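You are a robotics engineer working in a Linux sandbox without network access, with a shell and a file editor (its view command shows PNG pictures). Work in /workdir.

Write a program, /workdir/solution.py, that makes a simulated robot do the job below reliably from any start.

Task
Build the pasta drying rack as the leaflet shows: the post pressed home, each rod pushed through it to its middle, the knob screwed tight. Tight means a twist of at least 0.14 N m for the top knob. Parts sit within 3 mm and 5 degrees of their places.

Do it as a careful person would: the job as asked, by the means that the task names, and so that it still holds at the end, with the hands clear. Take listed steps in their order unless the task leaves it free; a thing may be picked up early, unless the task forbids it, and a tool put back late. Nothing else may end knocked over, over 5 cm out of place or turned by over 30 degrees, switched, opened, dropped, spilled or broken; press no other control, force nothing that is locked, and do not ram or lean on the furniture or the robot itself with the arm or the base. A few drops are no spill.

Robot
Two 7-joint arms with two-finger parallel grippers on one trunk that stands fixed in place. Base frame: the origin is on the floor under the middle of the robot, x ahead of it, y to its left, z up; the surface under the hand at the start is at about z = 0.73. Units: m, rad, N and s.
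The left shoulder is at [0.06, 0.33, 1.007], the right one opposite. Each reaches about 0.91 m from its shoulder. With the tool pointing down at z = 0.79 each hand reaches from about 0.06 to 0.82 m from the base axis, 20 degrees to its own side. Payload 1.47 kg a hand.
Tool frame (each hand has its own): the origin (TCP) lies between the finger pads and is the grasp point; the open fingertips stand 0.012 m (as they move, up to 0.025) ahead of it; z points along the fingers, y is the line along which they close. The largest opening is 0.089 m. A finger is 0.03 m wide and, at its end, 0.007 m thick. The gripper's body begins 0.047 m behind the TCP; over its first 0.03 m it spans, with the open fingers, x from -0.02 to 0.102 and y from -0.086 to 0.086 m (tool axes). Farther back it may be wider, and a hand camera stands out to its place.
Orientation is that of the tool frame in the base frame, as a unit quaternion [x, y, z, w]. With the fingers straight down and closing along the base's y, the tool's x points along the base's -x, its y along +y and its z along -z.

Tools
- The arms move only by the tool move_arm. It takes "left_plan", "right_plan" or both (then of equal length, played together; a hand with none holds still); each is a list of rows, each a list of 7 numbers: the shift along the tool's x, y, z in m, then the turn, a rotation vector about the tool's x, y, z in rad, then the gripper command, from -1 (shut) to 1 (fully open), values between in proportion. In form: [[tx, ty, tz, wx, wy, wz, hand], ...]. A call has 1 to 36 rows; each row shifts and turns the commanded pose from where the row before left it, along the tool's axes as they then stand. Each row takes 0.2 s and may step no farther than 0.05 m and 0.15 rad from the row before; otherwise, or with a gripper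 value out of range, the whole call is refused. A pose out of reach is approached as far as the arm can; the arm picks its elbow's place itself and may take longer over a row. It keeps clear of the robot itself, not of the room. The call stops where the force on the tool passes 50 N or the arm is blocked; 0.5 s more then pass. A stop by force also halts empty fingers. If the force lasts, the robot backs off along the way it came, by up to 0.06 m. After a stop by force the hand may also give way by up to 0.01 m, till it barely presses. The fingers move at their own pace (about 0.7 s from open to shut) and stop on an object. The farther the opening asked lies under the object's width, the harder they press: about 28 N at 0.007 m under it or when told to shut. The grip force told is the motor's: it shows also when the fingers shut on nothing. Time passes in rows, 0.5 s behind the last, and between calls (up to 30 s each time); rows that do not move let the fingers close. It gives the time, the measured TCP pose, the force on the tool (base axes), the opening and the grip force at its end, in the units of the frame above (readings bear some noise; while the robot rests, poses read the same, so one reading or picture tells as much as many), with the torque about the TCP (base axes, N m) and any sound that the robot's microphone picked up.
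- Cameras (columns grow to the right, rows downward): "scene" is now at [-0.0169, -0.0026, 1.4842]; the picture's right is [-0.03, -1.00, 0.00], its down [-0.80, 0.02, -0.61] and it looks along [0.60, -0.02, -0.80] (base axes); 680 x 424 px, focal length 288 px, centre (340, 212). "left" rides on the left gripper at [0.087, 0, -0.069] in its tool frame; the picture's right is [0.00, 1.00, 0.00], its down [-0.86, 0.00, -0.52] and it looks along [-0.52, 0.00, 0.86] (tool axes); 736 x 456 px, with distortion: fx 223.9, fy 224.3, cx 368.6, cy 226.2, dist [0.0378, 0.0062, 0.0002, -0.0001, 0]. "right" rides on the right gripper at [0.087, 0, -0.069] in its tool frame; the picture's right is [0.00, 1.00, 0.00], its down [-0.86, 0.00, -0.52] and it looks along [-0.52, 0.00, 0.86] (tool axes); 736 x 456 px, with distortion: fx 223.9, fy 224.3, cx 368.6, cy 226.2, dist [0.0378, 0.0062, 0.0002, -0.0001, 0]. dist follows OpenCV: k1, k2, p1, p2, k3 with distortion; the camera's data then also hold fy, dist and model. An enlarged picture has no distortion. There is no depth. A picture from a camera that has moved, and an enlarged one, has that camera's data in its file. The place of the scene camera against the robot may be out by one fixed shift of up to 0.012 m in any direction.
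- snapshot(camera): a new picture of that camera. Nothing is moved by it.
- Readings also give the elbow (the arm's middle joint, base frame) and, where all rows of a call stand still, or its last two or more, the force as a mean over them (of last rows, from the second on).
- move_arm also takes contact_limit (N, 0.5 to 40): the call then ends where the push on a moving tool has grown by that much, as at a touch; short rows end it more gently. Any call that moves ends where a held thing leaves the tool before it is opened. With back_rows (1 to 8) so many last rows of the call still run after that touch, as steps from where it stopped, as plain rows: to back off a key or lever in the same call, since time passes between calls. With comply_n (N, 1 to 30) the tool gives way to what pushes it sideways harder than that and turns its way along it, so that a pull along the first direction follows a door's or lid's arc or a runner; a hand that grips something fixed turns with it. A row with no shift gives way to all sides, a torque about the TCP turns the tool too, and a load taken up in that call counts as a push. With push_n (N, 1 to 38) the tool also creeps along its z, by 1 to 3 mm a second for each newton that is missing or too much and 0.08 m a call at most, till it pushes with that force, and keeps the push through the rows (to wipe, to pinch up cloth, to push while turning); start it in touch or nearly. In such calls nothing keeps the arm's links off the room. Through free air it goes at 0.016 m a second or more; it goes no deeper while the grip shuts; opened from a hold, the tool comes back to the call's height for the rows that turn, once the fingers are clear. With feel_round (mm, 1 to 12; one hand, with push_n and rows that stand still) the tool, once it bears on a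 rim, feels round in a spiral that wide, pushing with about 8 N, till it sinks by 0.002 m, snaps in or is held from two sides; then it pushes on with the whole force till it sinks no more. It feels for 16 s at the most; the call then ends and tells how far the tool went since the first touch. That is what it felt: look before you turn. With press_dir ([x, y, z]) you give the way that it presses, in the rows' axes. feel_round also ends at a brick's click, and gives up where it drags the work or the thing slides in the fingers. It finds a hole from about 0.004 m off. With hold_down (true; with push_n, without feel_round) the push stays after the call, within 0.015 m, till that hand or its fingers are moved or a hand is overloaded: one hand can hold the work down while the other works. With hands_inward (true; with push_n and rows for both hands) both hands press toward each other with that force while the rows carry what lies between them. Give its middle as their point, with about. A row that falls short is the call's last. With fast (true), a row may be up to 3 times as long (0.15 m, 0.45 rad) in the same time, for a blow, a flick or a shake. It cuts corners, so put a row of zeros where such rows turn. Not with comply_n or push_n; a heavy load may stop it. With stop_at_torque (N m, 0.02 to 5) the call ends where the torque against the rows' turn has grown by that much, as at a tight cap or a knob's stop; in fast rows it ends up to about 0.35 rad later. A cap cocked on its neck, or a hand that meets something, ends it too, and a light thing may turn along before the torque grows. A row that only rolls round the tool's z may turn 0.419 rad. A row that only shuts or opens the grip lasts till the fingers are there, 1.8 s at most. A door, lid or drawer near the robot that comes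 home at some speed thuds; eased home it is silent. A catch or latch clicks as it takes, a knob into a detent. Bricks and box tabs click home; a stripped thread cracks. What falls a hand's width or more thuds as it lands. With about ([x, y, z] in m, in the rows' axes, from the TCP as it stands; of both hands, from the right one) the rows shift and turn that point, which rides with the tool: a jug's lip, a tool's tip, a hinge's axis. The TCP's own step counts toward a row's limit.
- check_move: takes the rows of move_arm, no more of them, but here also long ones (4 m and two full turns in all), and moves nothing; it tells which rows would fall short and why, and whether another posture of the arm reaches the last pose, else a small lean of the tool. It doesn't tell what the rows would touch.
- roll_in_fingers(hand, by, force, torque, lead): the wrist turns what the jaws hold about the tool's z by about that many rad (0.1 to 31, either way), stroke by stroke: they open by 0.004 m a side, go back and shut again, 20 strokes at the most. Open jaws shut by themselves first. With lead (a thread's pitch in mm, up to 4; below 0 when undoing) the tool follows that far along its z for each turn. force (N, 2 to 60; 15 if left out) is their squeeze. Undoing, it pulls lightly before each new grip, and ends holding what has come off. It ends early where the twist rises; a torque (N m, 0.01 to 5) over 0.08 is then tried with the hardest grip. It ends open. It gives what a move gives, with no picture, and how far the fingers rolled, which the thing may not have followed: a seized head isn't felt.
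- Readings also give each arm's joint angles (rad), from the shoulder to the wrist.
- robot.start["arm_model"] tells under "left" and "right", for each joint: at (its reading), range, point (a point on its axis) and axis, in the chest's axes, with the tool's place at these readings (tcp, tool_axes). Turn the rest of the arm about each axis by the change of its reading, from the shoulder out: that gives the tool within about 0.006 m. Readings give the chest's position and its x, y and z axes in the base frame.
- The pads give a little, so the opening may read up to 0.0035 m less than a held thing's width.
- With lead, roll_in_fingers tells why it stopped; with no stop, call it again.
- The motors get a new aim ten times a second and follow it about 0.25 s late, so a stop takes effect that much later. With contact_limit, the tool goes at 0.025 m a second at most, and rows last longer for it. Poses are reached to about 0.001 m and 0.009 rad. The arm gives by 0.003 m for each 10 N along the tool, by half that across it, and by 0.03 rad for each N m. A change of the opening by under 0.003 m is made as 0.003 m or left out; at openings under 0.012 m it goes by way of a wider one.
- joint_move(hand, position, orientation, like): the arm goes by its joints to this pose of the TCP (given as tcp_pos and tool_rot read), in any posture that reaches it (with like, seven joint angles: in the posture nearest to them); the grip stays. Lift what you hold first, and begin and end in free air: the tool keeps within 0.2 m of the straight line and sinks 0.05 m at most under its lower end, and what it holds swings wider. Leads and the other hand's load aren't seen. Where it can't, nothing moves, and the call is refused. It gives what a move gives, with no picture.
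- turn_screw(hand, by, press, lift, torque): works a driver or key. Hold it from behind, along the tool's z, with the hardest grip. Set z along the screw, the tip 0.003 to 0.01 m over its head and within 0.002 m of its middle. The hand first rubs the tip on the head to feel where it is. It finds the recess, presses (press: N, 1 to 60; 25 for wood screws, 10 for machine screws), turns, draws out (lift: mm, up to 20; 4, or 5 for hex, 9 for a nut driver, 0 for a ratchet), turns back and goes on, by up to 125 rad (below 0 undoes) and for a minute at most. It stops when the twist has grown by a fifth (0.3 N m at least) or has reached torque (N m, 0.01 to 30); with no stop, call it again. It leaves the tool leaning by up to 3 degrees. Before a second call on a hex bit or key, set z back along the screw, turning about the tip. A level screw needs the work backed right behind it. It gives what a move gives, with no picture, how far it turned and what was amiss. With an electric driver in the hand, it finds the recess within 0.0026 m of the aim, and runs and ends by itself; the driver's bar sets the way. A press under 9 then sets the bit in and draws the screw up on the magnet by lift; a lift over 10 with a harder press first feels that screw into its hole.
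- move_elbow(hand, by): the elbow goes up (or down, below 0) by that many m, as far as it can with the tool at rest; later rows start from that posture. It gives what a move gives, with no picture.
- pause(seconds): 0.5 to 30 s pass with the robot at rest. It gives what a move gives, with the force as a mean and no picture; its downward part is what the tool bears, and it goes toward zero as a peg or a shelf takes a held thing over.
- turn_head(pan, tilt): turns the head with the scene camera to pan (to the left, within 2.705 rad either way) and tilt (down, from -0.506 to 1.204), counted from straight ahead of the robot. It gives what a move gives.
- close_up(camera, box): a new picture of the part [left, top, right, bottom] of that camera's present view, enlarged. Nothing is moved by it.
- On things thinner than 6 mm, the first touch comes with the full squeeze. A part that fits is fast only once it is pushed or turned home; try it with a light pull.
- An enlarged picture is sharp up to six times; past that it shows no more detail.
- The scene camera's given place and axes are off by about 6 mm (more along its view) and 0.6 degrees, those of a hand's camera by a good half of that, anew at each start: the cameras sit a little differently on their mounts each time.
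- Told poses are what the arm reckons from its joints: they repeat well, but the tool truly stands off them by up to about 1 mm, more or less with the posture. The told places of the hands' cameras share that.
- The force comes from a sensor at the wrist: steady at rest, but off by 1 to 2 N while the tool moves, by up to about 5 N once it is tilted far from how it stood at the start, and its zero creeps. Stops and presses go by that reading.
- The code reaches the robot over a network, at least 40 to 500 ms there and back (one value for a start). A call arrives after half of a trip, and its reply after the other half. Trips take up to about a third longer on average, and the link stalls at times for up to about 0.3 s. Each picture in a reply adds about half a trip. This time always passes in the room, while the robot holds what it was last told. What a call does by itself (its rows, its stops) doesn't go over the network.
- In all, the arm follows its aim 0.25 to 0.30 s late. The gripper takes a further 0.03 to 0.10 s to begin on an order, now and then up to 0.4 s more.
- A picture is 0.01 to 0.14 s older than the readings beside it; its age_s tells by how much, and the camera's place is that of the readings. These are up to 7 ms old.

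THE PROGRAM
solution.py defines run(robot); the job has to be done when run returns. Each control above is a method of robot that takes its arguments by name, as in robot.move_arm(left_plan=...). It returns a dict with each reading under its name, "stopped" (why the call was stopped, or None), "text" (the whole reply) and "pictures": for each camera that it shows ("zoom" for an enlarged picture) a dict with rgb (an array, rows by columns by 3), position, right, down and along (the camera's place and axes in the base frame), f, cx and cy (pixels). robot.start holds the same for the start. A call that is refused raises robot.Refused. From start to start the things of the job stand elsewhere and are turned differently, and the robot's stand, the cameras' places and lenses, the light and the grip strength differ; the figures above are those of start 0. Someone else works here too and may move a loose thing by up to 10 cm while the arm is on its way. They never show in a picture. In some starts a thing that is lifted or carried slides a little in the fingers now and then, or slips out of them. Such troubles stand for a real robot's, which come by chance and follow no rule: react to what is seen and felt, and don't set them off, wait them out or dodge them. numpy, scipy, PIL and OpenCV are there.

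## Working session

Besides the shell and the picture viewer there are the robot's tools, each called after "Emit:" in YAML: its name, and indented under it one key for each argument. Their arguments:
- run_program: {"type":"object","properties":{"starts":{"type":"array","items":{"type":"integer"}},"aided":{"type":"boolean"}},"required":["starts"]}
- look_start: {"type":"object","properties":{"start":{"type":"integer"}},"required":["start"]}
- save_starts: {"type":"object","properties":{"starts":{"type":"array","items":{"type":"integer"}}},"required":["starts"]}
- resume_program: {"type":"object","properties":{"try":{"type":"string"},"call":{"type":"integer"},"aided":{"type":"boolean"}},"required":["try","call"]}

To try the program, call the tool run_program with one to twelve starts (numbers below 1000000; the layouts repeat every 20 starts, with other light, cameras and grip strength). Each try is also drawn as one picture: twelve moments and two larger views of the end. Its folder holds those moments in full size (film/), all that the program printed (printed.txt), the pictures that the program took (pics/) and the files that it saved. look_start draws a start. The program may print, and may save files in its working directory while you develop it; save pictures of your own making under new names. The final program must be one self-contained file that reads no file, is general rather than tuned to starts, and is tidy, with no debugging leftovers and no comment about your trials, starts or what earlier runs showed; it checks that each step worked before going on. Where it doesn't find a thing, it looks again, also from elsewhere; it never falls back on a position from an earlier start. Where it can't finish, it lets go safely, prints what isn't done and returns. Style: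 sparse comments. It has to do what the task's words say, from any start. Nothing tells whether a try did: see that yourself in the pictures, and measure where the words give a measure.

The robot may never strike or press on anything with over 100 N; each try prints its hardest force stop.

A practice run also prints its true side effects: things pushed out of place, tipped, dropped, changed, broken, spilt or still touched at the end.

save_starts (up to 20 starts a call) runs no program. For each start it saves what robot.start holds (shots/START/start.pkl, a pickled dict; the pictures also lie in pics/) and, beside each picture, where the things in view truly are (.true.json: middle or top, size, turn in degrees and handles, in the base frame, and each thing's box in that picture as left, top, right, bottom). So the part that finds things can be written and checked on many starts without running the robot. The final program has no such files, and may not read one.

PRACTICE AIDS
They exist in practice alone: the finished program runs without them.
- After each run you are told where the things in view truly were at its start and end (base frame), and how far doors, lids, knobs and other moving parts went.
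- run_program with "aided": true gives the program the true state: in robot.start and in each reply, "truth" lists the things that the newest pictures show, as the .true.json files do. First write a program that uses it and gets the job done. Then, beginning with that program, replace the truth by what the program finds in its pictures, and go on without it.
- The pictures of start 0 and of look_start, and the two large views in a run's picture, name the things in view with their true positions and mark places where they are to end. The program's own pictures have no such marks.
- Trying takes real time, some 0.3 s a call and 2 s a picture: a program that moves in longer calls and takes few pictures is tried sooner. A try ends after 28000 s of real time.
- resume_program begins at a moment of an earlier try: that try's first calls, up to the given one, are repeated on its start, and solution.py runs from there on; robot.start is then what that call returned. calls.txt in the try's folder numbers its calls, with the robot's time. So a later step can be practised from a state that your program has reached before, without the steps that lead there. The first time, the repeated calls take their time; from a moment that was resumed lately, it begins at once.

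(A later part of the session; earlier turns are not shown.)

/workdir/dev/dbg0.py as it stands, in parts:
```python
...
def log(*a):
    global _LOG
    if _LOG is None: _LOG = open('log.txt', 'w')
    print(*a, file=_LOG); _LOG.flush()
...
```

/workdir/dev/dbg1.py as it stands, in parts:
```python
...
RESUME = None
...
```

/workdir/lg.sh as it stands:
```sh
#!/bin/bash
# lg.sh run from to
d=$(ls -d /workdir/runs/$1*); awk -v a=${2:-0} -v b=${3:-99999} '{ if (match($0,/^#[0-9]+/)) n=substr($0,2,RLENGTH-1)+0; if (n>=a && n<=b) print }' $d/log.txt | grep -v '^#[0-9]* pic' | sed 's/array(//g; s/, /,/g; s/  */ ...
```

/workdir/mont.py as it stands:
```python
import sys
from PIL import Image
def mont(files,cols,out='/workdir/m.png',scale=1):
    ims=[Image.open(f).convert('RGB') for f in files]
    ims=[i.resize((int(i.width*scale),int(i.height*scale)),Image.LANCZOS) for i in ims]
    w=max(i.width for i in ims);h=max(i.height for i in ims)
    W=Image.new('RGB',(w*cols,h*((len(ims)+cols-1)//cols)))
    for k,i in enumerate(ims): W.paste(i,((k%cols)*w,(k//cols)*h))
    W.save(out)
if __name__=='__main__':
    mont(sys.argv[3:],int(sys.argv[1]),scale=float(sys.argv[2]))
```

```bash
cd /workdir
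grep '==' runs/016_start6/log.txt; grep -h 'rod offset' runs/016_start{6,7,1}/log.txt | sed 's/  */ /g' | cut -c1-210 | awk 'NR%2==0' | head -30; ./lg.sh 016_start0 18 82 200 | grep -v 'trim'
```

```text
== step 0 lay the lower foot after call 0 cpu 0 wall 0
== step 1 fit the cross foot after call 51 cpu 4 wall 77
== step 2 stand the post in the feet after call 76 cpu 6 wall 117
== step 3 press the post home after call 107 cpu 9 wall 172
== step 4 rod 1 after call 114 cpu 10 wall 182
== step 5 rod 2 after call 163 cpu 13 wall 290
== step 6 rod 3 after call 200 cpu 15 wall 395
== step 7 rod 4 after call 238 cpu 18 wall 504
== step 8 rod 5 after call 292 cpu 22 wall 656
== step 9 rod 6 after call 376 cpu 32 wall 914
== step 10 rod 7 after call 454 cpu 42 wall 1167
== step 11 rod 8 after call 550 cpu 56 wall 1457
== step 12 rod 9 after call 588 cpu 61 wall 1598
== step 13 screw on the knob after call 634 cpu 68 wall 1760
== end cpu 72 wall 1820
 rod offset [ 0.03 -0.08 -6.86 -0.06 0.19 0. ] at [0.508 0.0244 0.8817] rack [506.89 31.41 729.31 0.06 0.18 -4.67] true [0.508, 0.026, 0.882] [0.508, 0.033, 0.903]
 rod offset [ -0.08 -2.91 122.72 1.55 0.17 0. ] at [0.4935 0.154 0.8986] rack [507.19 32.15 729.41 -0.04 0.22 -23.24] true [0.494, 0.155, 0.898] [0.508, 0.033, 0.903]
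 rod offset [ 0.03 -3. 123.22 1.65 0.01 0. ] at [0.4944 0.1549 0.9178] rack [507.77 32.43 729.25 -0.1 0.17 -43.48] true [0.495, 0.156, 0.918] [0.508, 0.033, 0.903]
 rod offset [ 0.12 -3.13 124.09 2.09 0.19 0. ] at [0.494 0.1565 0.9373] rack [507.84 33.22 729.31 -0.1 0.14 -63.37] true [0.494, 0.157, 0.937] [0.508, 0.034, 0.903]
 rod offset [-0.05 0.04 0.35 0.15 0.06 0. ] at [0.5083 0.0327 0.9403] rack [507.81 32.38 729.14 -0.07 0.12 -63.34] true [0.508, 0.034, 0.94] [0.508, 0.034, 0.903]
 rod offset [-0.17 0.1 3.31 -0.59 0.19 -0. ] at [0.5086 0.0359 0.9599] rack [508.45 32.57 729.17 -0.06 0.05 -84.74] true [0.509, 0.038, 0.96] [0.509, 0.034, 0.903]
 rod offset [ 0.08 -2.96 123.14 2.02 0.02 0. ] at [0.4959 0.1534 0.977 ] rack [ 509.06 31.42 729.55 -0.06 0.18 -103.64] true [0.496, 0.154, 0.976] [0.51, 0.032, 0.903]
 rod offset [ -0.17 -2.96 124.27 1.38 0.02 0. ] at [0.4937 0.1532 0.9969] rack [ 507.79 30.29 729.9 -0.03 0.16 -123.23] true [0.494, 0.154, 0.996] [0.508, 0.03, 0.903]
 rod offset [-0.06 0.06 -0.85 0.06 -0.06 -0. ] at [0.5083 0.0294 0.999 ] rack [ 507.74 30.19 729.24 -0.11 0.04 -123.39] true [0.509, 0.03, 0.999] [0.508, 0.03, 0.903]
 rod offset [ 0.14 -0.19 1.05 0.25 0.37 0. ] at [0.5074 0.0311 1.0187] rack [ 507.94 30.06 729.63 0.05 -0.04 -141.82] true [0.508, 0.031, 1.018] [0.508, 0.03, 0.903]
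 rod offset [ 0.17 -0.22 3.03 -0.02 0.22 0. ] at [0.5073 0.0329 1.0378] rack [ 507.98 29.81 729.18 0.05 -0.03 -163.62] true [0.507, 0.033, 1.038] [0.508, 0.03, 0.903]
 rod offset [ 0.02 -3.1 123.41 1.94 0.11 0. ] at [0.4761 0.0512 0.8783] rack [485.48 -72.05 729.05 0.33 0.16 174.62] true [0.475, 0.052, 0.879] [0.485, -0.071, 0.903]
 rod offset [-0.1 0.03 -0.75 -0.35 0.37 -0. ] at [ 0.4856 -0.0733 0.8809] rack [485.04 -72.74 728.36 0.24 0.13 174.6 ] true [0.486, -0.072, 0.882] [0.485, -0.071, 0.903]
 rod offset [-0.05 -0.01 0.72 -0.28 0.21 0. ] at [ 0.4858 -0.0701 0.901 ] rack [485.51 -70.84 728.99 0.17 0.04 157.44] true [0.486, -0.07, 0.901] [0.486, -0.07, 0.903]
 rod offset [-0.11 0.06 2.3 -0.08 0.07 0. ] at [ 0.4862 -0.0672 0.9212] rack [485.92 -69.19 729.6 0.24 -0.04 139.98] true [0.486, -0.067, 0.921] [0.486, -0.069, 0.903]
 rod offset [ 0.21 -3.08 125.14 2.02 -0.09 -0. ] at [0.471 0.0552 0.9377] rack [486.64 -68.59 729.4 0.12 -0.05 117.19] true [0.471, 0.055, 0.937] [0.487, -0.069, 0.903]
 rod offset [-0.23 0.16 -0.21 -0.03 0.18 -0. ] at [ 0.4874 -0.0697 0.9404] rack [486.83 -69.29 729.08 0.11 -0.02 117.25] true [0.487, -0.069, 0.94] [0.487, -0.069, 0.903]
 rod offset [-0.14 0.08 0.19 -0.12 0.17 0. ] at [ 0.4869 -0.0683 0.9594] rack [486.74 -68.46 728.62 0.02 0.01 96.16] true [0.487, -0.068, 0.96] [0.487, -0.068, 0.903]
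 rod offset [-0.04 -0.01 0.1 0.03 0.46 -0. ] at [ 0.4874 -0.0687 0.9787] rack [487.07 -68.5 728.55 0.11 0.02 78.12] true [0.487, -0.068, 0.979] [0.487, -0.068, 0.903]
 rod offset [-0.09 0.08 0.34 0.06 -0.13 0. ] at [ 0.4882 -0.066 0.9988] rack [487.61 -66.17 728.95 0.09 0.09 57.04] true [0.489, -0.066, 0.999] [0.488, -0.067, 0.903]
 rod offset [-0.33 0.22 2.96 -0.18 0.15 -0. ] at [0.4649 0.0404 0.8818] rack [464.22 37.41 729.07 -0.02 0.25 -4.77] true [0.465, 0.041, 0.882] [0.465, 0.038, 0.903]
 rod offset [ 0.08 -3.05 123.2 1.78 -0.05 -0. ] at [0.452 0.16 0.8984] rack [465.85 37.66 729.35 -0.05 0.21 -23.29] true [0.451, 0.16, 0.898] [0.466, 0.038, 0.903]
 rod offset [ -0.03 -2.93 123.03 1.65 0.08 0. ] at [0.4542 0.1608 0.9174] rack [466.73 38.38 728.81 -0.11 0.15 -43.85] true [0.454, 0.161, 0.918] [0.466, 0.038, 0.903]
 rod offset [-0.19 0.18 0.74 -0.18 -0.61 -0. ] at [0.4675 0.0389 0.9203] rack [466.82 37.95 728.56 -0.12 0.15 -43.93] true [0.467, 0.039, 0.921] [0.467, 0.038, 0.903]
 rod offset [-0.22 0.19 0.31 -0.07 0.14 -0. ] at [0.4681 0.0394 0.9398] rack [467.49 38.78 728.52 -0.12 0.06 -63.12] true [0.467, 0.039, 0.94] [0.467, 0.039, 0.903]
 rod offset [ 0.15 -0.14 0.47 -0.09 0.05 -0. ] at [0.4682 0.0392 0.9589] rack [468.1 38.57 728.42 -0.09 0.04 -83.58] true [0.467, 0.039, 0.96] [0.468, 0.039, 0.903]
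 rod offset [ 0.03 -0.02 2.88 0.06 0.1 -0. ] at [0.4687 0.041 0.979 ] rack [ 468.67 38.34 728.85 -0.07 0.11 -101.91] true [0.468, 0.041, 0.979] [0.468, 0.038, 0.903]
 rod offset [ -0.03 -3.01 124.19 1.52 -0.14 -0. ] at [0.4509 0.1604 0.9965] rack [ 469.63 38.23 729.48 -0.18 0.23 -120.85] true [0.451, 0.159, 0.996] [0.47, 0.037, 0.903]
 rod offset [ 0.04 -0. 0.25 0.13 -0.14 0. ] at [0.4709 0.0381 0.9989] rack [ 469.88 38.06 729.12 -0.22 0.19 -120.9 ] true [0.47, 0.037, 0.999] [0.47, 0.037, 0.903]
#18 t=35.2 R n=1 p=[0.6151,-0.1515,0.7539] F=[-0.74,-0.34,1.92] T=[0.06,-0.13,-0.03] op=0.046/27.7 q=[2.7,-1.0,-2.2,1.7,-0.9,1.0,-0.6] ey=-0.40 
 held [ 44.59 -0.3 27.71 179.87 0.02 0.14]
 d001 take [[0.97],[0.95]]
#19 t=38.6 R n=16 p=[0.537,-0.0813,0.8061] F=[-0.5,-0.4,-0.1] T=[0.07,-0.09,-0.01] op=0.0/22.9 q=[2.8,-0.7,-2.2,1.9,-0.7,0.9,0.6] ey=-0.36 ['stopped in row 13 (right hand): the held thing left the too
#20 t=40.0 pause L n=0 seconds=0.5 p=[0.3897,0.4498,1.05] F=[0.35,0.11,0.11] T=[-0.04,0.07,0.0] op=0.0888/0.1 q=[0.8,-0.7,-0.8,2.2,-0.5,1.5,0.2] ey=0.48 
#20 t=40.0 pause R n=0 seconds=0.5 p=[0.537,-0.0814,0.806] F=[-0.31,-0.2,0.25] T=[0.03,-0.05,0.0] op=0.0/22.4 q=[2.8,-0.7,-2.2,1.9,-0.7,0.9,0.6] ey=-0.36 
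#21 t=41.2 L n=1 p=[0.3897,0.4498,1.05] F=[0.38,0.09,0.11] T=[0.0,0.02,0.01] op=0.0888/0.0 q=[0.8,-0.7,-0.8,2.2,-0.5,1.5,0.2] ey=0.48 
#22 t=42.5 L n=2 p=[0.3897,0.4496,1.1105] F=[0.4,0.0,0.5] T=[-0.01,0.06,0.0] op=0.0888/0.1 q=[0.8,-0.7,-0.8,2.0,-0.5,1.7,0.1] ey=0.47 
#23 t=43.9 L n=2 p=[0.3901,0.4496,1.0493] F=[0.6,-0.2,-0.2] T=[0.02,0.08,0.0] op=0.0888/0.1 q=[0.8,-0.7,-0.8,2.2,-0.5,1.5,0.2] ey=0.48 
#24 t=45.3 pause L n=0 seconds=0.5 p=[0.3902,0.4499,1.0498] F=[0.27,0.12,0.14] T=[-0.02,0.06,0.0] op=0.0888/0.0 q=[0.8,-0.7,-0.8,2.2,-0.5,1.5,0.2] ey=0.48 
#24 t=45.3 pause R n=0 seconds=0.5 p=[0.537,-0.0814,0.806] F=[-0.2,-0.07,0.31] T=[0.01,-0.04,0.0] op=0.0/22.7 q=[2.8,-0.7,-2.2,1.9,-0.7,0.9,0.6] ey=-0.36 
#25 t=46.9 R n=1 p=[0.537,-0.0814,0.806] F=[-0.21,-0.07,0.31] T=[0.01,-0.04,0.0] op=0.02/0.1 q=[2.8,-0.7,-2.2,1.9,-0.7,0.9,0.6] ey=-0.36 
#26 t=48.2 R n=2 p=[0.5362,-0.081,0.8661] F=[0.0,-0.9,-0.1] T=[0.13,-0.01,0.0] op=0.02/0.0 q=[2.7,-0.6,-2.1,1.9,-0.6,1.0,0.6] ey=-0.36 
#27 t=52.2 R n=15 p=[0.3885,-0.4488,1.0505] F=[0.0,-0.4,0.3] T=[0.07,-0.01,0.0] op=0.02/0.0 q=[2.2,0.5,-2.6,2.2,0.2,1.4,-0.6] ey=-0.23 
#28 t=55.5 joint_move R n=0 p=[0.3892,-0.4508,1.0501] F=[-0.2,-0.2,0.1] T=[0.03,-0.04,-0.02] op=0.02/0.0 q=[0.8,-0.8,-0.8,2.2,-0.5,1.5,0.2] ey=-0.48 
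#36 t=64.8 R n=11 p=[0.5446,-0.1293,0.921] F=[-0.3,-0.6,0.2] T=[0.07,-0.05,0.0] op=0.0888/0.1 q=[2.1,-0.2,-1.7,2.3,-0.2,0.5,-0.2] ey=-0.37 
 examine lower foot ([596.21,-71.24,725.9 , -1.21, -0. , 42.11]),[ 0.5961,-0.0709, 0.7409]))
#39 t=68.6 R n=4 p=[0.5613,-0.0986,0.8217] F=[-0.8,-0.1,-0.1] T=[0.01,-0.13,0.0] op=0.0888/0.0 q=[2.9,-0.6,-2.3,1.8,-0.6,0.9,0.1] ey=-0.35 
#41 t=73.0 R n=4 contact_limit=6 p=[0.5615,-0.101,0.7521] F=[-0.4,-0.1,0.4] T=[0.02,-0.07,0.0] op=0.0888/0.0 q=[2.9,-0.8,-2.3,1.8,-0.8,0.9,0.2] ey=-0.36 
#42 t=75.1 R n=1 p=[0.5615,-0.1,0.7542] F=[-1.47,0.0,3.1] T=[0.28,-0.11,-0.06] op=0.046/28.0 q=[2.8,-0.8,-2.3,1.8,-0.8,0.9,0.2] ey=-0.36 
 held [ 44.78 1.93 27.73 179.67 0.32 -0.11]
 d002 take [[0.97],[0.96]]
#43 t=78.0 R n=10 p=[0.5098,-0.0547,0.8066] F=[-0.4,-0.6,-1.4] T=[0.1,0.01,0.0] op=0.046/27.8 q=[2.8,-0.6,-2.2,2.0,-0.7,0.9,1.1] ey=-0.35 
 in hand [-2.74 2.35 0.05 0.96 -0.38 -0.01]
 d003 inhand [[0.81]]
#45 t=80.1 R n=2 p=[0.5124,-0.0565,0.7687] F=[-0.7,-0.4,-1.5] T=[0.07,-0.03,-0.01] op=0.046/27.5 q=[2.9,-0.8,-2.2,1.9,-0.8,0.9,1.1] ey=-0.35 
#46 t=82.5 R n=7 contact_limit=4 p=[0.5128,-0.0576,0.7541] F=[-0.3,-0.9,0.2] T=[0.14,-0.04,0.0] op=0.046/27.5 q=[2.9,-0.8,-2.3,1.9,-0.8,0.9,1.2] ey=-0.35 ['stopped in row 7 (right hand): touch']
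#47 t=84.0 R n=1 p=[0.5118,-0.0575,0.7542] F=[-0.33,-0.4,0.13] T=[0.06,-0.06,-0.01] op=0.0884/0.1 q=[2.9,-0.8,-2.3,1.9,-0.8,0.8,1.2] ey=-0.35 
#48 t=85.4 R n=2 p=[0.5123,-0.0569,0.8143] F=[-0.7,-0.6,0.0] T=[0.08,-0.12,0.0] op=0.0884/0.1 q=[2.8,-0.7,-2.1,1.9,-0.7,1.0,1.1] ey=-0.36 
#49 t=90.5 R n=17 p=[0.3894,-0.4481,1.0514] F=[-0.8,-0.3,0.3] T=[0.04,-0.12,-0.01] op=0.0884/0.1 q=[1.1,-1.0,-0.9,2.2,-0.7,1.7,0.4] ey=-0.55 
#50 t=91.7 R n=1 p=[0.3897,-0.4504,1.0503] F=[-0.7,-0.4,-0.1] T=[0.05,-0.11,-0.01] op=0.0884/0.1 q=[1.1,-1.0,-0.9,2.2,-0.7,1.7,0.4] ey=-0.55 
#51 t=94.0 joint_move R n=0 p=[0.3903,-0.4498,1.05] F=[-0.5,-0.2,0.1] T=[0.04,-0.09,0.0] op=0.0884/0.1 q=[0.8,-0.7,-0.8,2.2,-0.5,1.5,0.2] ey=-0.48 
#52 t=98.3 L n=16 p=[0.5292,-0.0686,0.8431] F=[0.3,0.2,0.0] T=[-0.04,0.04,-0.01] op=0.0888/0.2 q=[1.1,0.6,-0.5,1.7,0.6,0.9,1.2] ey=0.16 
#54 t=101.4 L n=7 p=[0.4743,-0.138,0.8602] F=[0.7,0.0,0.4] T=[-0.02,0.11,0.03] op=0.0888/0.0 q=[1.6,0.9,-0.8,1.4,0.1,1.1,1.9] ey=0.08 
#56 t=105.6 L n=13 p=[0.4972,-0.0153,0.8314] F=[0.5,0.1,0.0] T=[-0.01,0.08,-0.02] op=0.0888/0.1 q=[0.9,0.3,-0.2,2.2,0.2,0.3,-0.2] ey=0.23 
#58 t=109.8 L n=13 p=[0.6112,0.0322,0.8602] F=[0.2,0.4,-0.5] T=[-0.08,0.06,-0.01] op=0.0888/0.1 q=[0.1,0.7,0.2,1.4,0.4,1.2,-2.2] ey=0.28 
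#60 t=112.7 L n=6 p=[0.5559,-0.0368,0.8437] F=[0.5,0.2,0.2] T=[-0.02,0.09,-0.01] op=0.0888/0.1 q=[0.7,0.5,-0.0,1.7,-0.2,0.8,-1.5] ey=0.20 
#62 t=118.7 L n=22 p=[0.3916,0.4502,1.0484] F=[0.8,0.3,-0.1] T=[-0.03,0.12,-0.01] op=0.0888/0.1 q=[0.2,-0.5,-0.4,2.2,-0.2,1.4,-0.2] ey=0.36 
#63 t=119.9 L n=1 p=[0.3894,0.4501,1.0508] F=[0.7,0.0,-0.1] T=[0.0,0.12,-0.01] op=0.0888/0.2 q=[0.2,-0.5,-0.4,2.2,-0.2,1.4,-0.2] ey=0.37 
#64 t=121.7 joint_move L n=0 p=[0.3903,0.4501,1.0503] F=[0.7,0.1,-0.1] T=[-0.02,0.11,0.0] op=0.0888/0.0 q=[0.8,-0.7,-0.8,2.2,-0.5,1.5,0.2] ey=0.48 
#65 t=126.1 R n=17 p=[0.5644,-0.0782,0.8458] F=[-0.2,0.1,0.3] T=[-0.01,-0.04,0.0] op=0.0884/0.1 q=[2.8,-0.8,-2.1,1.8,-0.9,1.2,-1.1] ey=-0.36 
#67 t=129.1 R n=6 p=[0.6092,-0.156,0.8628] F=[-0.5,0.1,0.5] T=[-0.04,-0.1,-0.04] op=0.0884/0.2 q=[2.4,-1.1,-1.9,1.5,-0.5,1.3,-1.6] ey=-0.46 
#69 t=133.2 R n=13 p=[0.5025,-0.0892,0.842] F=[-0.4,-0.2,0.2] T=[0.03,-0.06,-0.01] op=0.0884/0.1 q=[2.7,-0.3,-2.2,2.3,-0.5,0.5,0.3] ey=-0.34 
#71 t=137.0 R n=13 p=[0.5048,0.0143,0.8587] F=[-0.1,-0.1,-0.1] T=[0.0,-0.04,0.0] op=0.0884/0.1 q=[3.1,-1.3,-1.6,1.6,-1.5,1.9,2.3] ey=-0.30 ['right hand out of reach,approached as far as the arm can: r
#72 t=138.2 R n=3 p=[0.5048,0.0144,0.8587] F=[-0.3,0.0,-0.3] T=[-0.01,-0.06,0.01] op=0.0884/0.1 q=[3.1,-1.3,-1.6,1.6,-1.5,1.9,2.3] ey=-0.30 ['right hand out of reach,approached as far as the arm can: 
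#73 t=139.3 R n=3 p=[0.5048,0.0144,0.8586] F=[-0.5,-0.1,-0.4] T=[0.0,-0.1,0.03] op=0.0884/0.0 q=[3.1,-1.3,-1.6,1.6,-1.5,1.9,2.3] ey=-0.30 ['right hand out of reach,approached as far as the arm can: ro
 TROUBLE in calibrate the right hand fell short by 0.023 m (out of reach)
 d004 bad_calibrate [[0.81]]
#74 t=140.7 pause L n=0 seconds=0.5 p=[0.3901,0.45,1.0505] F=[0.58,0.01,-0.12] T=[0.02,0.08,-0.01] op=0.0888/0.0 q=[0.8,-0.7,-0.8,2.2,-0.5,1.5,0.2] ey=0.48 
#74 t=140.7 pause R n=0 seconds=0.5 p=[0.5048,0.0144,0.8586] F=[-0.44,-0.12,-0.24] T=[-0.01,-0.08,0.02] op=0.0884/0.1 q=[3.1,-1.3,-1.6,1.6,-1.5,1.9,2.3] ey=-0.30 
#75 t=141.9 L n=1 p=[0.3901,0.4501,1.0505] F=[0.58,0.01,-0.14] T=[0.0,0.07,-0.01] op=0.0888/0.1 q=[0.8,-0.7,-0.8,2.2,-0.5,1.5,0.2] ey=0.48 
#76 t=143.3 L n=2 p=[0.3895,0.45,1.1101] F=[0.4,0.3,-0.2] T=[-0.04,0.06,0.0] op=0.0888/0.1 q=[0.8,-0.7,-0.8,2.0,-0.5,1.7,0.1] ey=0.47 
#77 t=144.6 L n=2 p=[0.389,0.4491,1.0492] F=[0.7,0.2,0.3] T=[-0.04,0.12,0.0] op=0.0888/0.0 q=[0.8,-0.7,-0.8,2.2,-0.5,1.5,0.2] ey=0.48 
#78 t=146.1 pause L n=0 seconds=0.5 p=[0.3891,0.4495,1.0497] F=[0.67,0.18,0.06] T=[-0.01,0.11,-0.01] op=0.0888/0.1 q=[0.8,-0.7,-0.8,2.2,-0.5,1.5,0.2] ey=0.48 
#78 t=146.1 pause R n=0 seconds=0.5 p=[0.5048,0.0143,0.8586] F=[-0.48,-0.2,-0.2] T=[0.01,-0.11,0.04] op=0.0884/0.1 q=[3.1,-1.3,-1.6,1.6,-1.5,1.9,2.3] ey=-0.30 
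#79 t=147.2 R n=1 p=[0.5048,0.0143,0.8586] F=[-0.5,-0.2,-0.21] T=[0.03,-0.09,0.04] op=0.0884/0.1 q=[3.1,-1.3,-1.6,1.6,-1.5,1.9,2.3] ey=-0.30 
#80 t=148.4 R n=2 p=[0.5048,0.0151,0.8608] F=[-0.2,-0.3,-0.3] T=[0.02,-0.05,0.02] op=0.0884/0.1 q=[3.1,-1.2,-1.6,1.6,-1.5,1.9,2.3] ey=-0.30 ['right hand out of reach,approached as far as the arm can: 
#81 t=149.5 R n=2 p=[0.5046,0.0149,0.8631] F=[-0.5,-0.1,-0.4] T=[0.0,-0.1,0.03] op=0.0884/0.1 q=[3.1,-1.2,-1.6,1.6,-1.5,1.9,2.3] ey=-0.30 ['right hand out of reach,approached as far as the arm can: ro
#82 t=150.7 R n=2 p=[0.5036,0.0151,0.8651] F=[-0.3,-0.2,0.0] T=[0.03,-0.05,0.02] op=0.0884/0.1 q=[3.1,-1.2,-1.6,1.6,-1.5,1.9,2.3] ey=-0.30 ['right hand out of reach,approached as far as the arm can: r
== end cpu 7 wall 129
```

View /workdir/runs/016_start6/film.png

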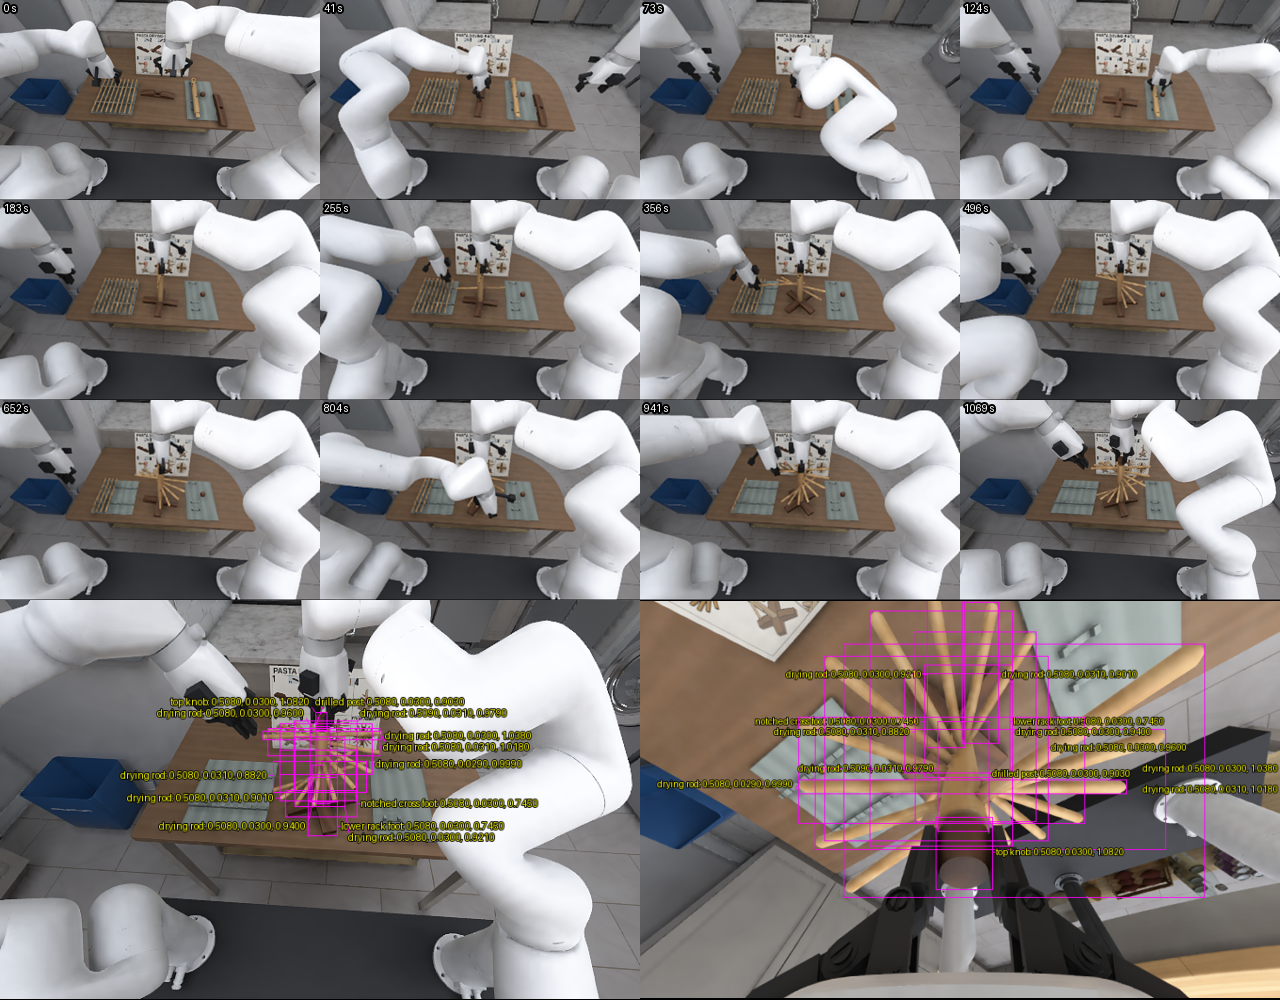

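```bash
cd /workdir && for r in 7 1 6; do grep -A1 -B3 'TROUBLE' runs/016_start$r/log.txt | grep -v '^#[0-9]* pic' | sed 's/  */ /g' | cut -c1-200; done; ls runs/016_start{7,1}/*bad*
```

```text
 TROUBLE in sight the rack is not where it was
 d047 bad_sight [[0.58, 0.34, 0.81, 0.78], [0.28, 0.3, 0.69, 0.9], [0.56, 0.51, 0.85, 0.82]]
--
 TROUBLE in sight the rack is not where it was
 d055 bad_sight [[0.59, 0.46, 0.72, 0.78], [0.0, 0.47, 0.41, 0.9], [0.48, 0.44, 0.79, 0.85]]
--
 TROUBLE in find_rack the rack can't be made out
 d056 bad_find_rack [[0.57, 0.44, 0.81, 0.72]]
--
 TROUBLE in find_rack the rack can't be made out
 d057 bad_find_rack [[0.51, 0.41, 0.83, 0.74]]
 TROUBLE in sight the rack is not where it was
 d056 bad_sight [[0.53, 0.51, 0.56, 0.94], [0.0, 0.5, 0.5, 0.92], [0.48, 0.38, 0.87, 0.84]]
--
 TROUBLE in find_rack the rack can't be made out
 d057 bad_find_rack [[0.48, 0.44, 0.83, 0.81]]
--
 TROUBLE in find_rack the rack can't be made out
 d058 bad_find_rack [[0.47, 0.46, 0.89, 0.84]]
 TROUBLE in sight the rack is not where it was
 d045 bad_sight [[0.52, 0.32, 0.2, 0.88], [0.0, 0.0, 0.3, 0.9], [0.45, 0.4, 0.71, 0.75]]
--
 TROUBLE in sight the rack is not where it was
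 d054 bad_sight [[0.57, 0.34, 0.79, 0.92], [0.26, 0.44, 0.72, 0.86], [0.5, 0.53, 0.84, 0.75]]
runs/016_start1/d023_bad_take_0.jpg
runs/016_start1/d023_bad_take_1.jpg
runs/016_start1/d030_bad_take_0.jpg
runs/016_start1/d030_bad_take_1.jpg
runs/016_start1/d041_bad_take_0.jpg
runs/016_start1/d041_bad_take_1.jpg
runs/016_start1/d048_bad_take_0.jpg
runs/016_start1/d048_bad_take_1.jpg
runs/016_start1/d056_bad_sight_0.jpg
runs/016_start1/d056_bad_sight_1.jpg
runs/016_start1/d056_bad_sight_2.jpg
runs/016_start1/d057_bad_find_rack_0.jpg
runs/016_start1/d058_bad_find_rack_0.jpg
runs/016_start7/d040_bad_take_0.jpg
runs/016_start7/d040_bad_take_1.jpg
runs/016_start7/d047_bad_sight_0.jpg
runs/016_start7/d047_bad_sight_1.jpg
runs/016_start7/d047_bad_sight_2.jpg
runs/016_start7/d055_bad_sight_0.jpg
runs/016_start7/d055_bad_sight_1.jpg
runs/016_start7/d055_bad_sight_2.jpg
runs/016_start7/d056_bad_find_rack_0.jpg
runs/016_start7/d057_bad_find_rack_0.jpg
```

```bash
cd /workdir && python3 mont.py 2 0.9 runs/016_start7/d055_bad_sight_0.jpg runs/016_start7/d055_bad_sight_2.jpg runs/016_start7/d056_bad_find_rack_0.jpg runs/016_start1/d023_bad_take_1.jpg; grep -B4 'bad_take' runs/016_start{1,7}/log.txt | grep -v '[0-9] pic' | grep -v 'held None' | sed 's/  */ /g; s/runs.016_//; s/.log.txt//' | cut -c1-250
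```

```text
start1-#209 t=371.1 L n=5 contact_limit=6 p=[0.419, 0.2872, 0.7756] F=[-0.7, -0.4, 2.1] T=[0.02, 0.02, 0.01] op=0.0192/0.1 q=[2.0, -0.4, -1.9, 2.4, -0.5, 0.8, 0.5] ey=0.43 ['stopped in row 5 (left hand): touch']
start1-#210 t=372.1 L n=1 p=[0.4192, 0.2873, 0.7757] F=[-0.36, -0.38, 1.42] T=[0.03, 0.02, 0.0] op=0.0192/0.0 q=[2.0, -0.4, -1.9, 2.4, -0.5, 0.8, 0.5] ey=0.43 
start1-#211 t=373.3 L n=2 p=[0.4309, 0.2878, 0.8342] F=[0.5, 0.5, 0.0] T=[-0.05, 0.05, -0.01] op=0.0192/0.1 q=[1.8, -0.3, -1.7, 2.4, -0.4, 1.0, 0.4] ey=0.41 
start1: d023 bad_take [[0.96], [0.95]]
--
start1-#263 t=464.5 L n=5 contact_limit=6 p=[0.4208, 0.3166, 0.775] F=[0.1, 0.1, 0.7] T=[-0.03, 0.03, 0.0] op=0.0192/0.0 q=[1.9, -0.5, -1.9, 2.4, -0.6, 0.8, 0.5] ey=0.45 ['stopped in row 5 (left hand): touch']
start1-#264 t=465.4 L n=1 p=[0.4209, 0.3165, 0.7752] F=[0.15, 0.14, 0.31] T=[-0.02, 0.01, -0.01] op=0.0192/0.0 q=[1.9, -0.5, -1.9, 2.4, -0.6, 0.8, 0.5] ey=0.45 
start1-#265 t=466.6 L n=2 p=[0.4323, 0.3168, 0.8338] F=[0.0, 0.2, 0.0] T=[-0.02, 0.0, -0.01] op=0.0192/0.0 q=[1.7, -0.4, -1.7, 2.4, -0.4, 1.0, 0.4] ey=0.43 
start1: d030 bad_take [[0.96], [0.95]]
--
start1-#351 t=624.4 L n=4 contact_limit=6 p=[0.4196, 0.3756, 0.7744] F=[0.4, -0.1, 0.0] T=[0.01, 0.06, -0.01] op=0.0192/0.1 q=[1.8, -0.5, -1.9, 2.4, -0.7, 0.9, 0.4] ey=0.48 ['stopped in row 4 (left hand): touch']
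start1-#352 t=625.3 L n=1 p=[0.4197, 0.3755, 0.7745] F=[0.36, -0.03, -0.02] T=[0.01, 0.06, -0.01] op=0.0192/0.0 q=[1.8, -0.5, -1.9, 2.4, -0.7, 0.9, 0.4] ey=0.48 
start1-#353 t=626.5 L n=2 p=[0.431, 0.3759, 0.8328] F=[0.3, 0.1, -0.1] T=[-0.02, 0.05, -0.01] op=0.0192/0.0 q=[1.6, -0.5, -1.7, 2.4, -0.5, 1.0, 0.3] ey=0.46 
start1: d041 bad_take [[0.96], [0.95]]
--
start1-#406 t=721.9 L n=4 contact_limit=6 p=[0.4205, 0.4061, 0.7746] F=[0.3, 0.3, 0.1] T=[-0.04, 0.05, 0.0] op=0.0192/0.0 q=[1.7, -0.6, -1.9, 2.4, -0.8, 0.9, 0.4] ey=0.50 ['stopped in row 4 (left hand): touch']
start1-#407 t=722.9 L n=1 p=[0.4206, 0.406, 0.7747] F=[0.34, 0.32, -0.02] T=[-0.06, 0.04, 0.01] op=0.0192/0.0 q=[1.7, -0.6, -1.9, 2.4, -0.8, 0.9, 0.4] ey=0.50 
start1-#408 t=724.1 L n=2 p=[0.4321, 0.4069, 0.8341] F=[0.2, 0.2, -0.3] T=[-0.03, 0.05, 0.0] op=0.0192/0.1 q=[1.5, -0.5, -1.7, 2.3, -0.6, 1.1, 0.3] ey=0.48 
start1: d048 bad_take [[0.96], [0.95]]
--
start7-#338 t=580.3 L n=5 contact_limit=6 p=[0.4722, 0.278, 0.7764] F=[-0.1, 0.0, 0.2] T=[0.01, 0.0, -0.02] op=0.0191/0.1 q=[2.1, -0.7, -2.0, 2.2, -0.7, 1.0, 0.6] ey=0.47 ['stopped in row 5 (left hand): touch']
start7-#339 t=581.2 L n=1 p=[0.4723, 0.2778, 0.7765] F=[0.01, 0.02, 0.16] T=[0.04, -0.01, -0.02] op=0.0191/0.1 q=[2.1, -0.7, -2.0, 2.2, -0.7, 1.0, 0.6] ey=0.47 
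start7-#340 t=582.3 L n=2 p=[0.4833, 0.2774, 0.8358] F=[0.2, 0.1, 0.3] T=[0.01, 0.03, -0.02] op=0.0191/0.1 q=[2.1, -0.6, -1.8, 2.1, -0.6, 1.1, 0.6] ey=0.47 
start7: d040 bad_take [[0.96], [0.95]]
```

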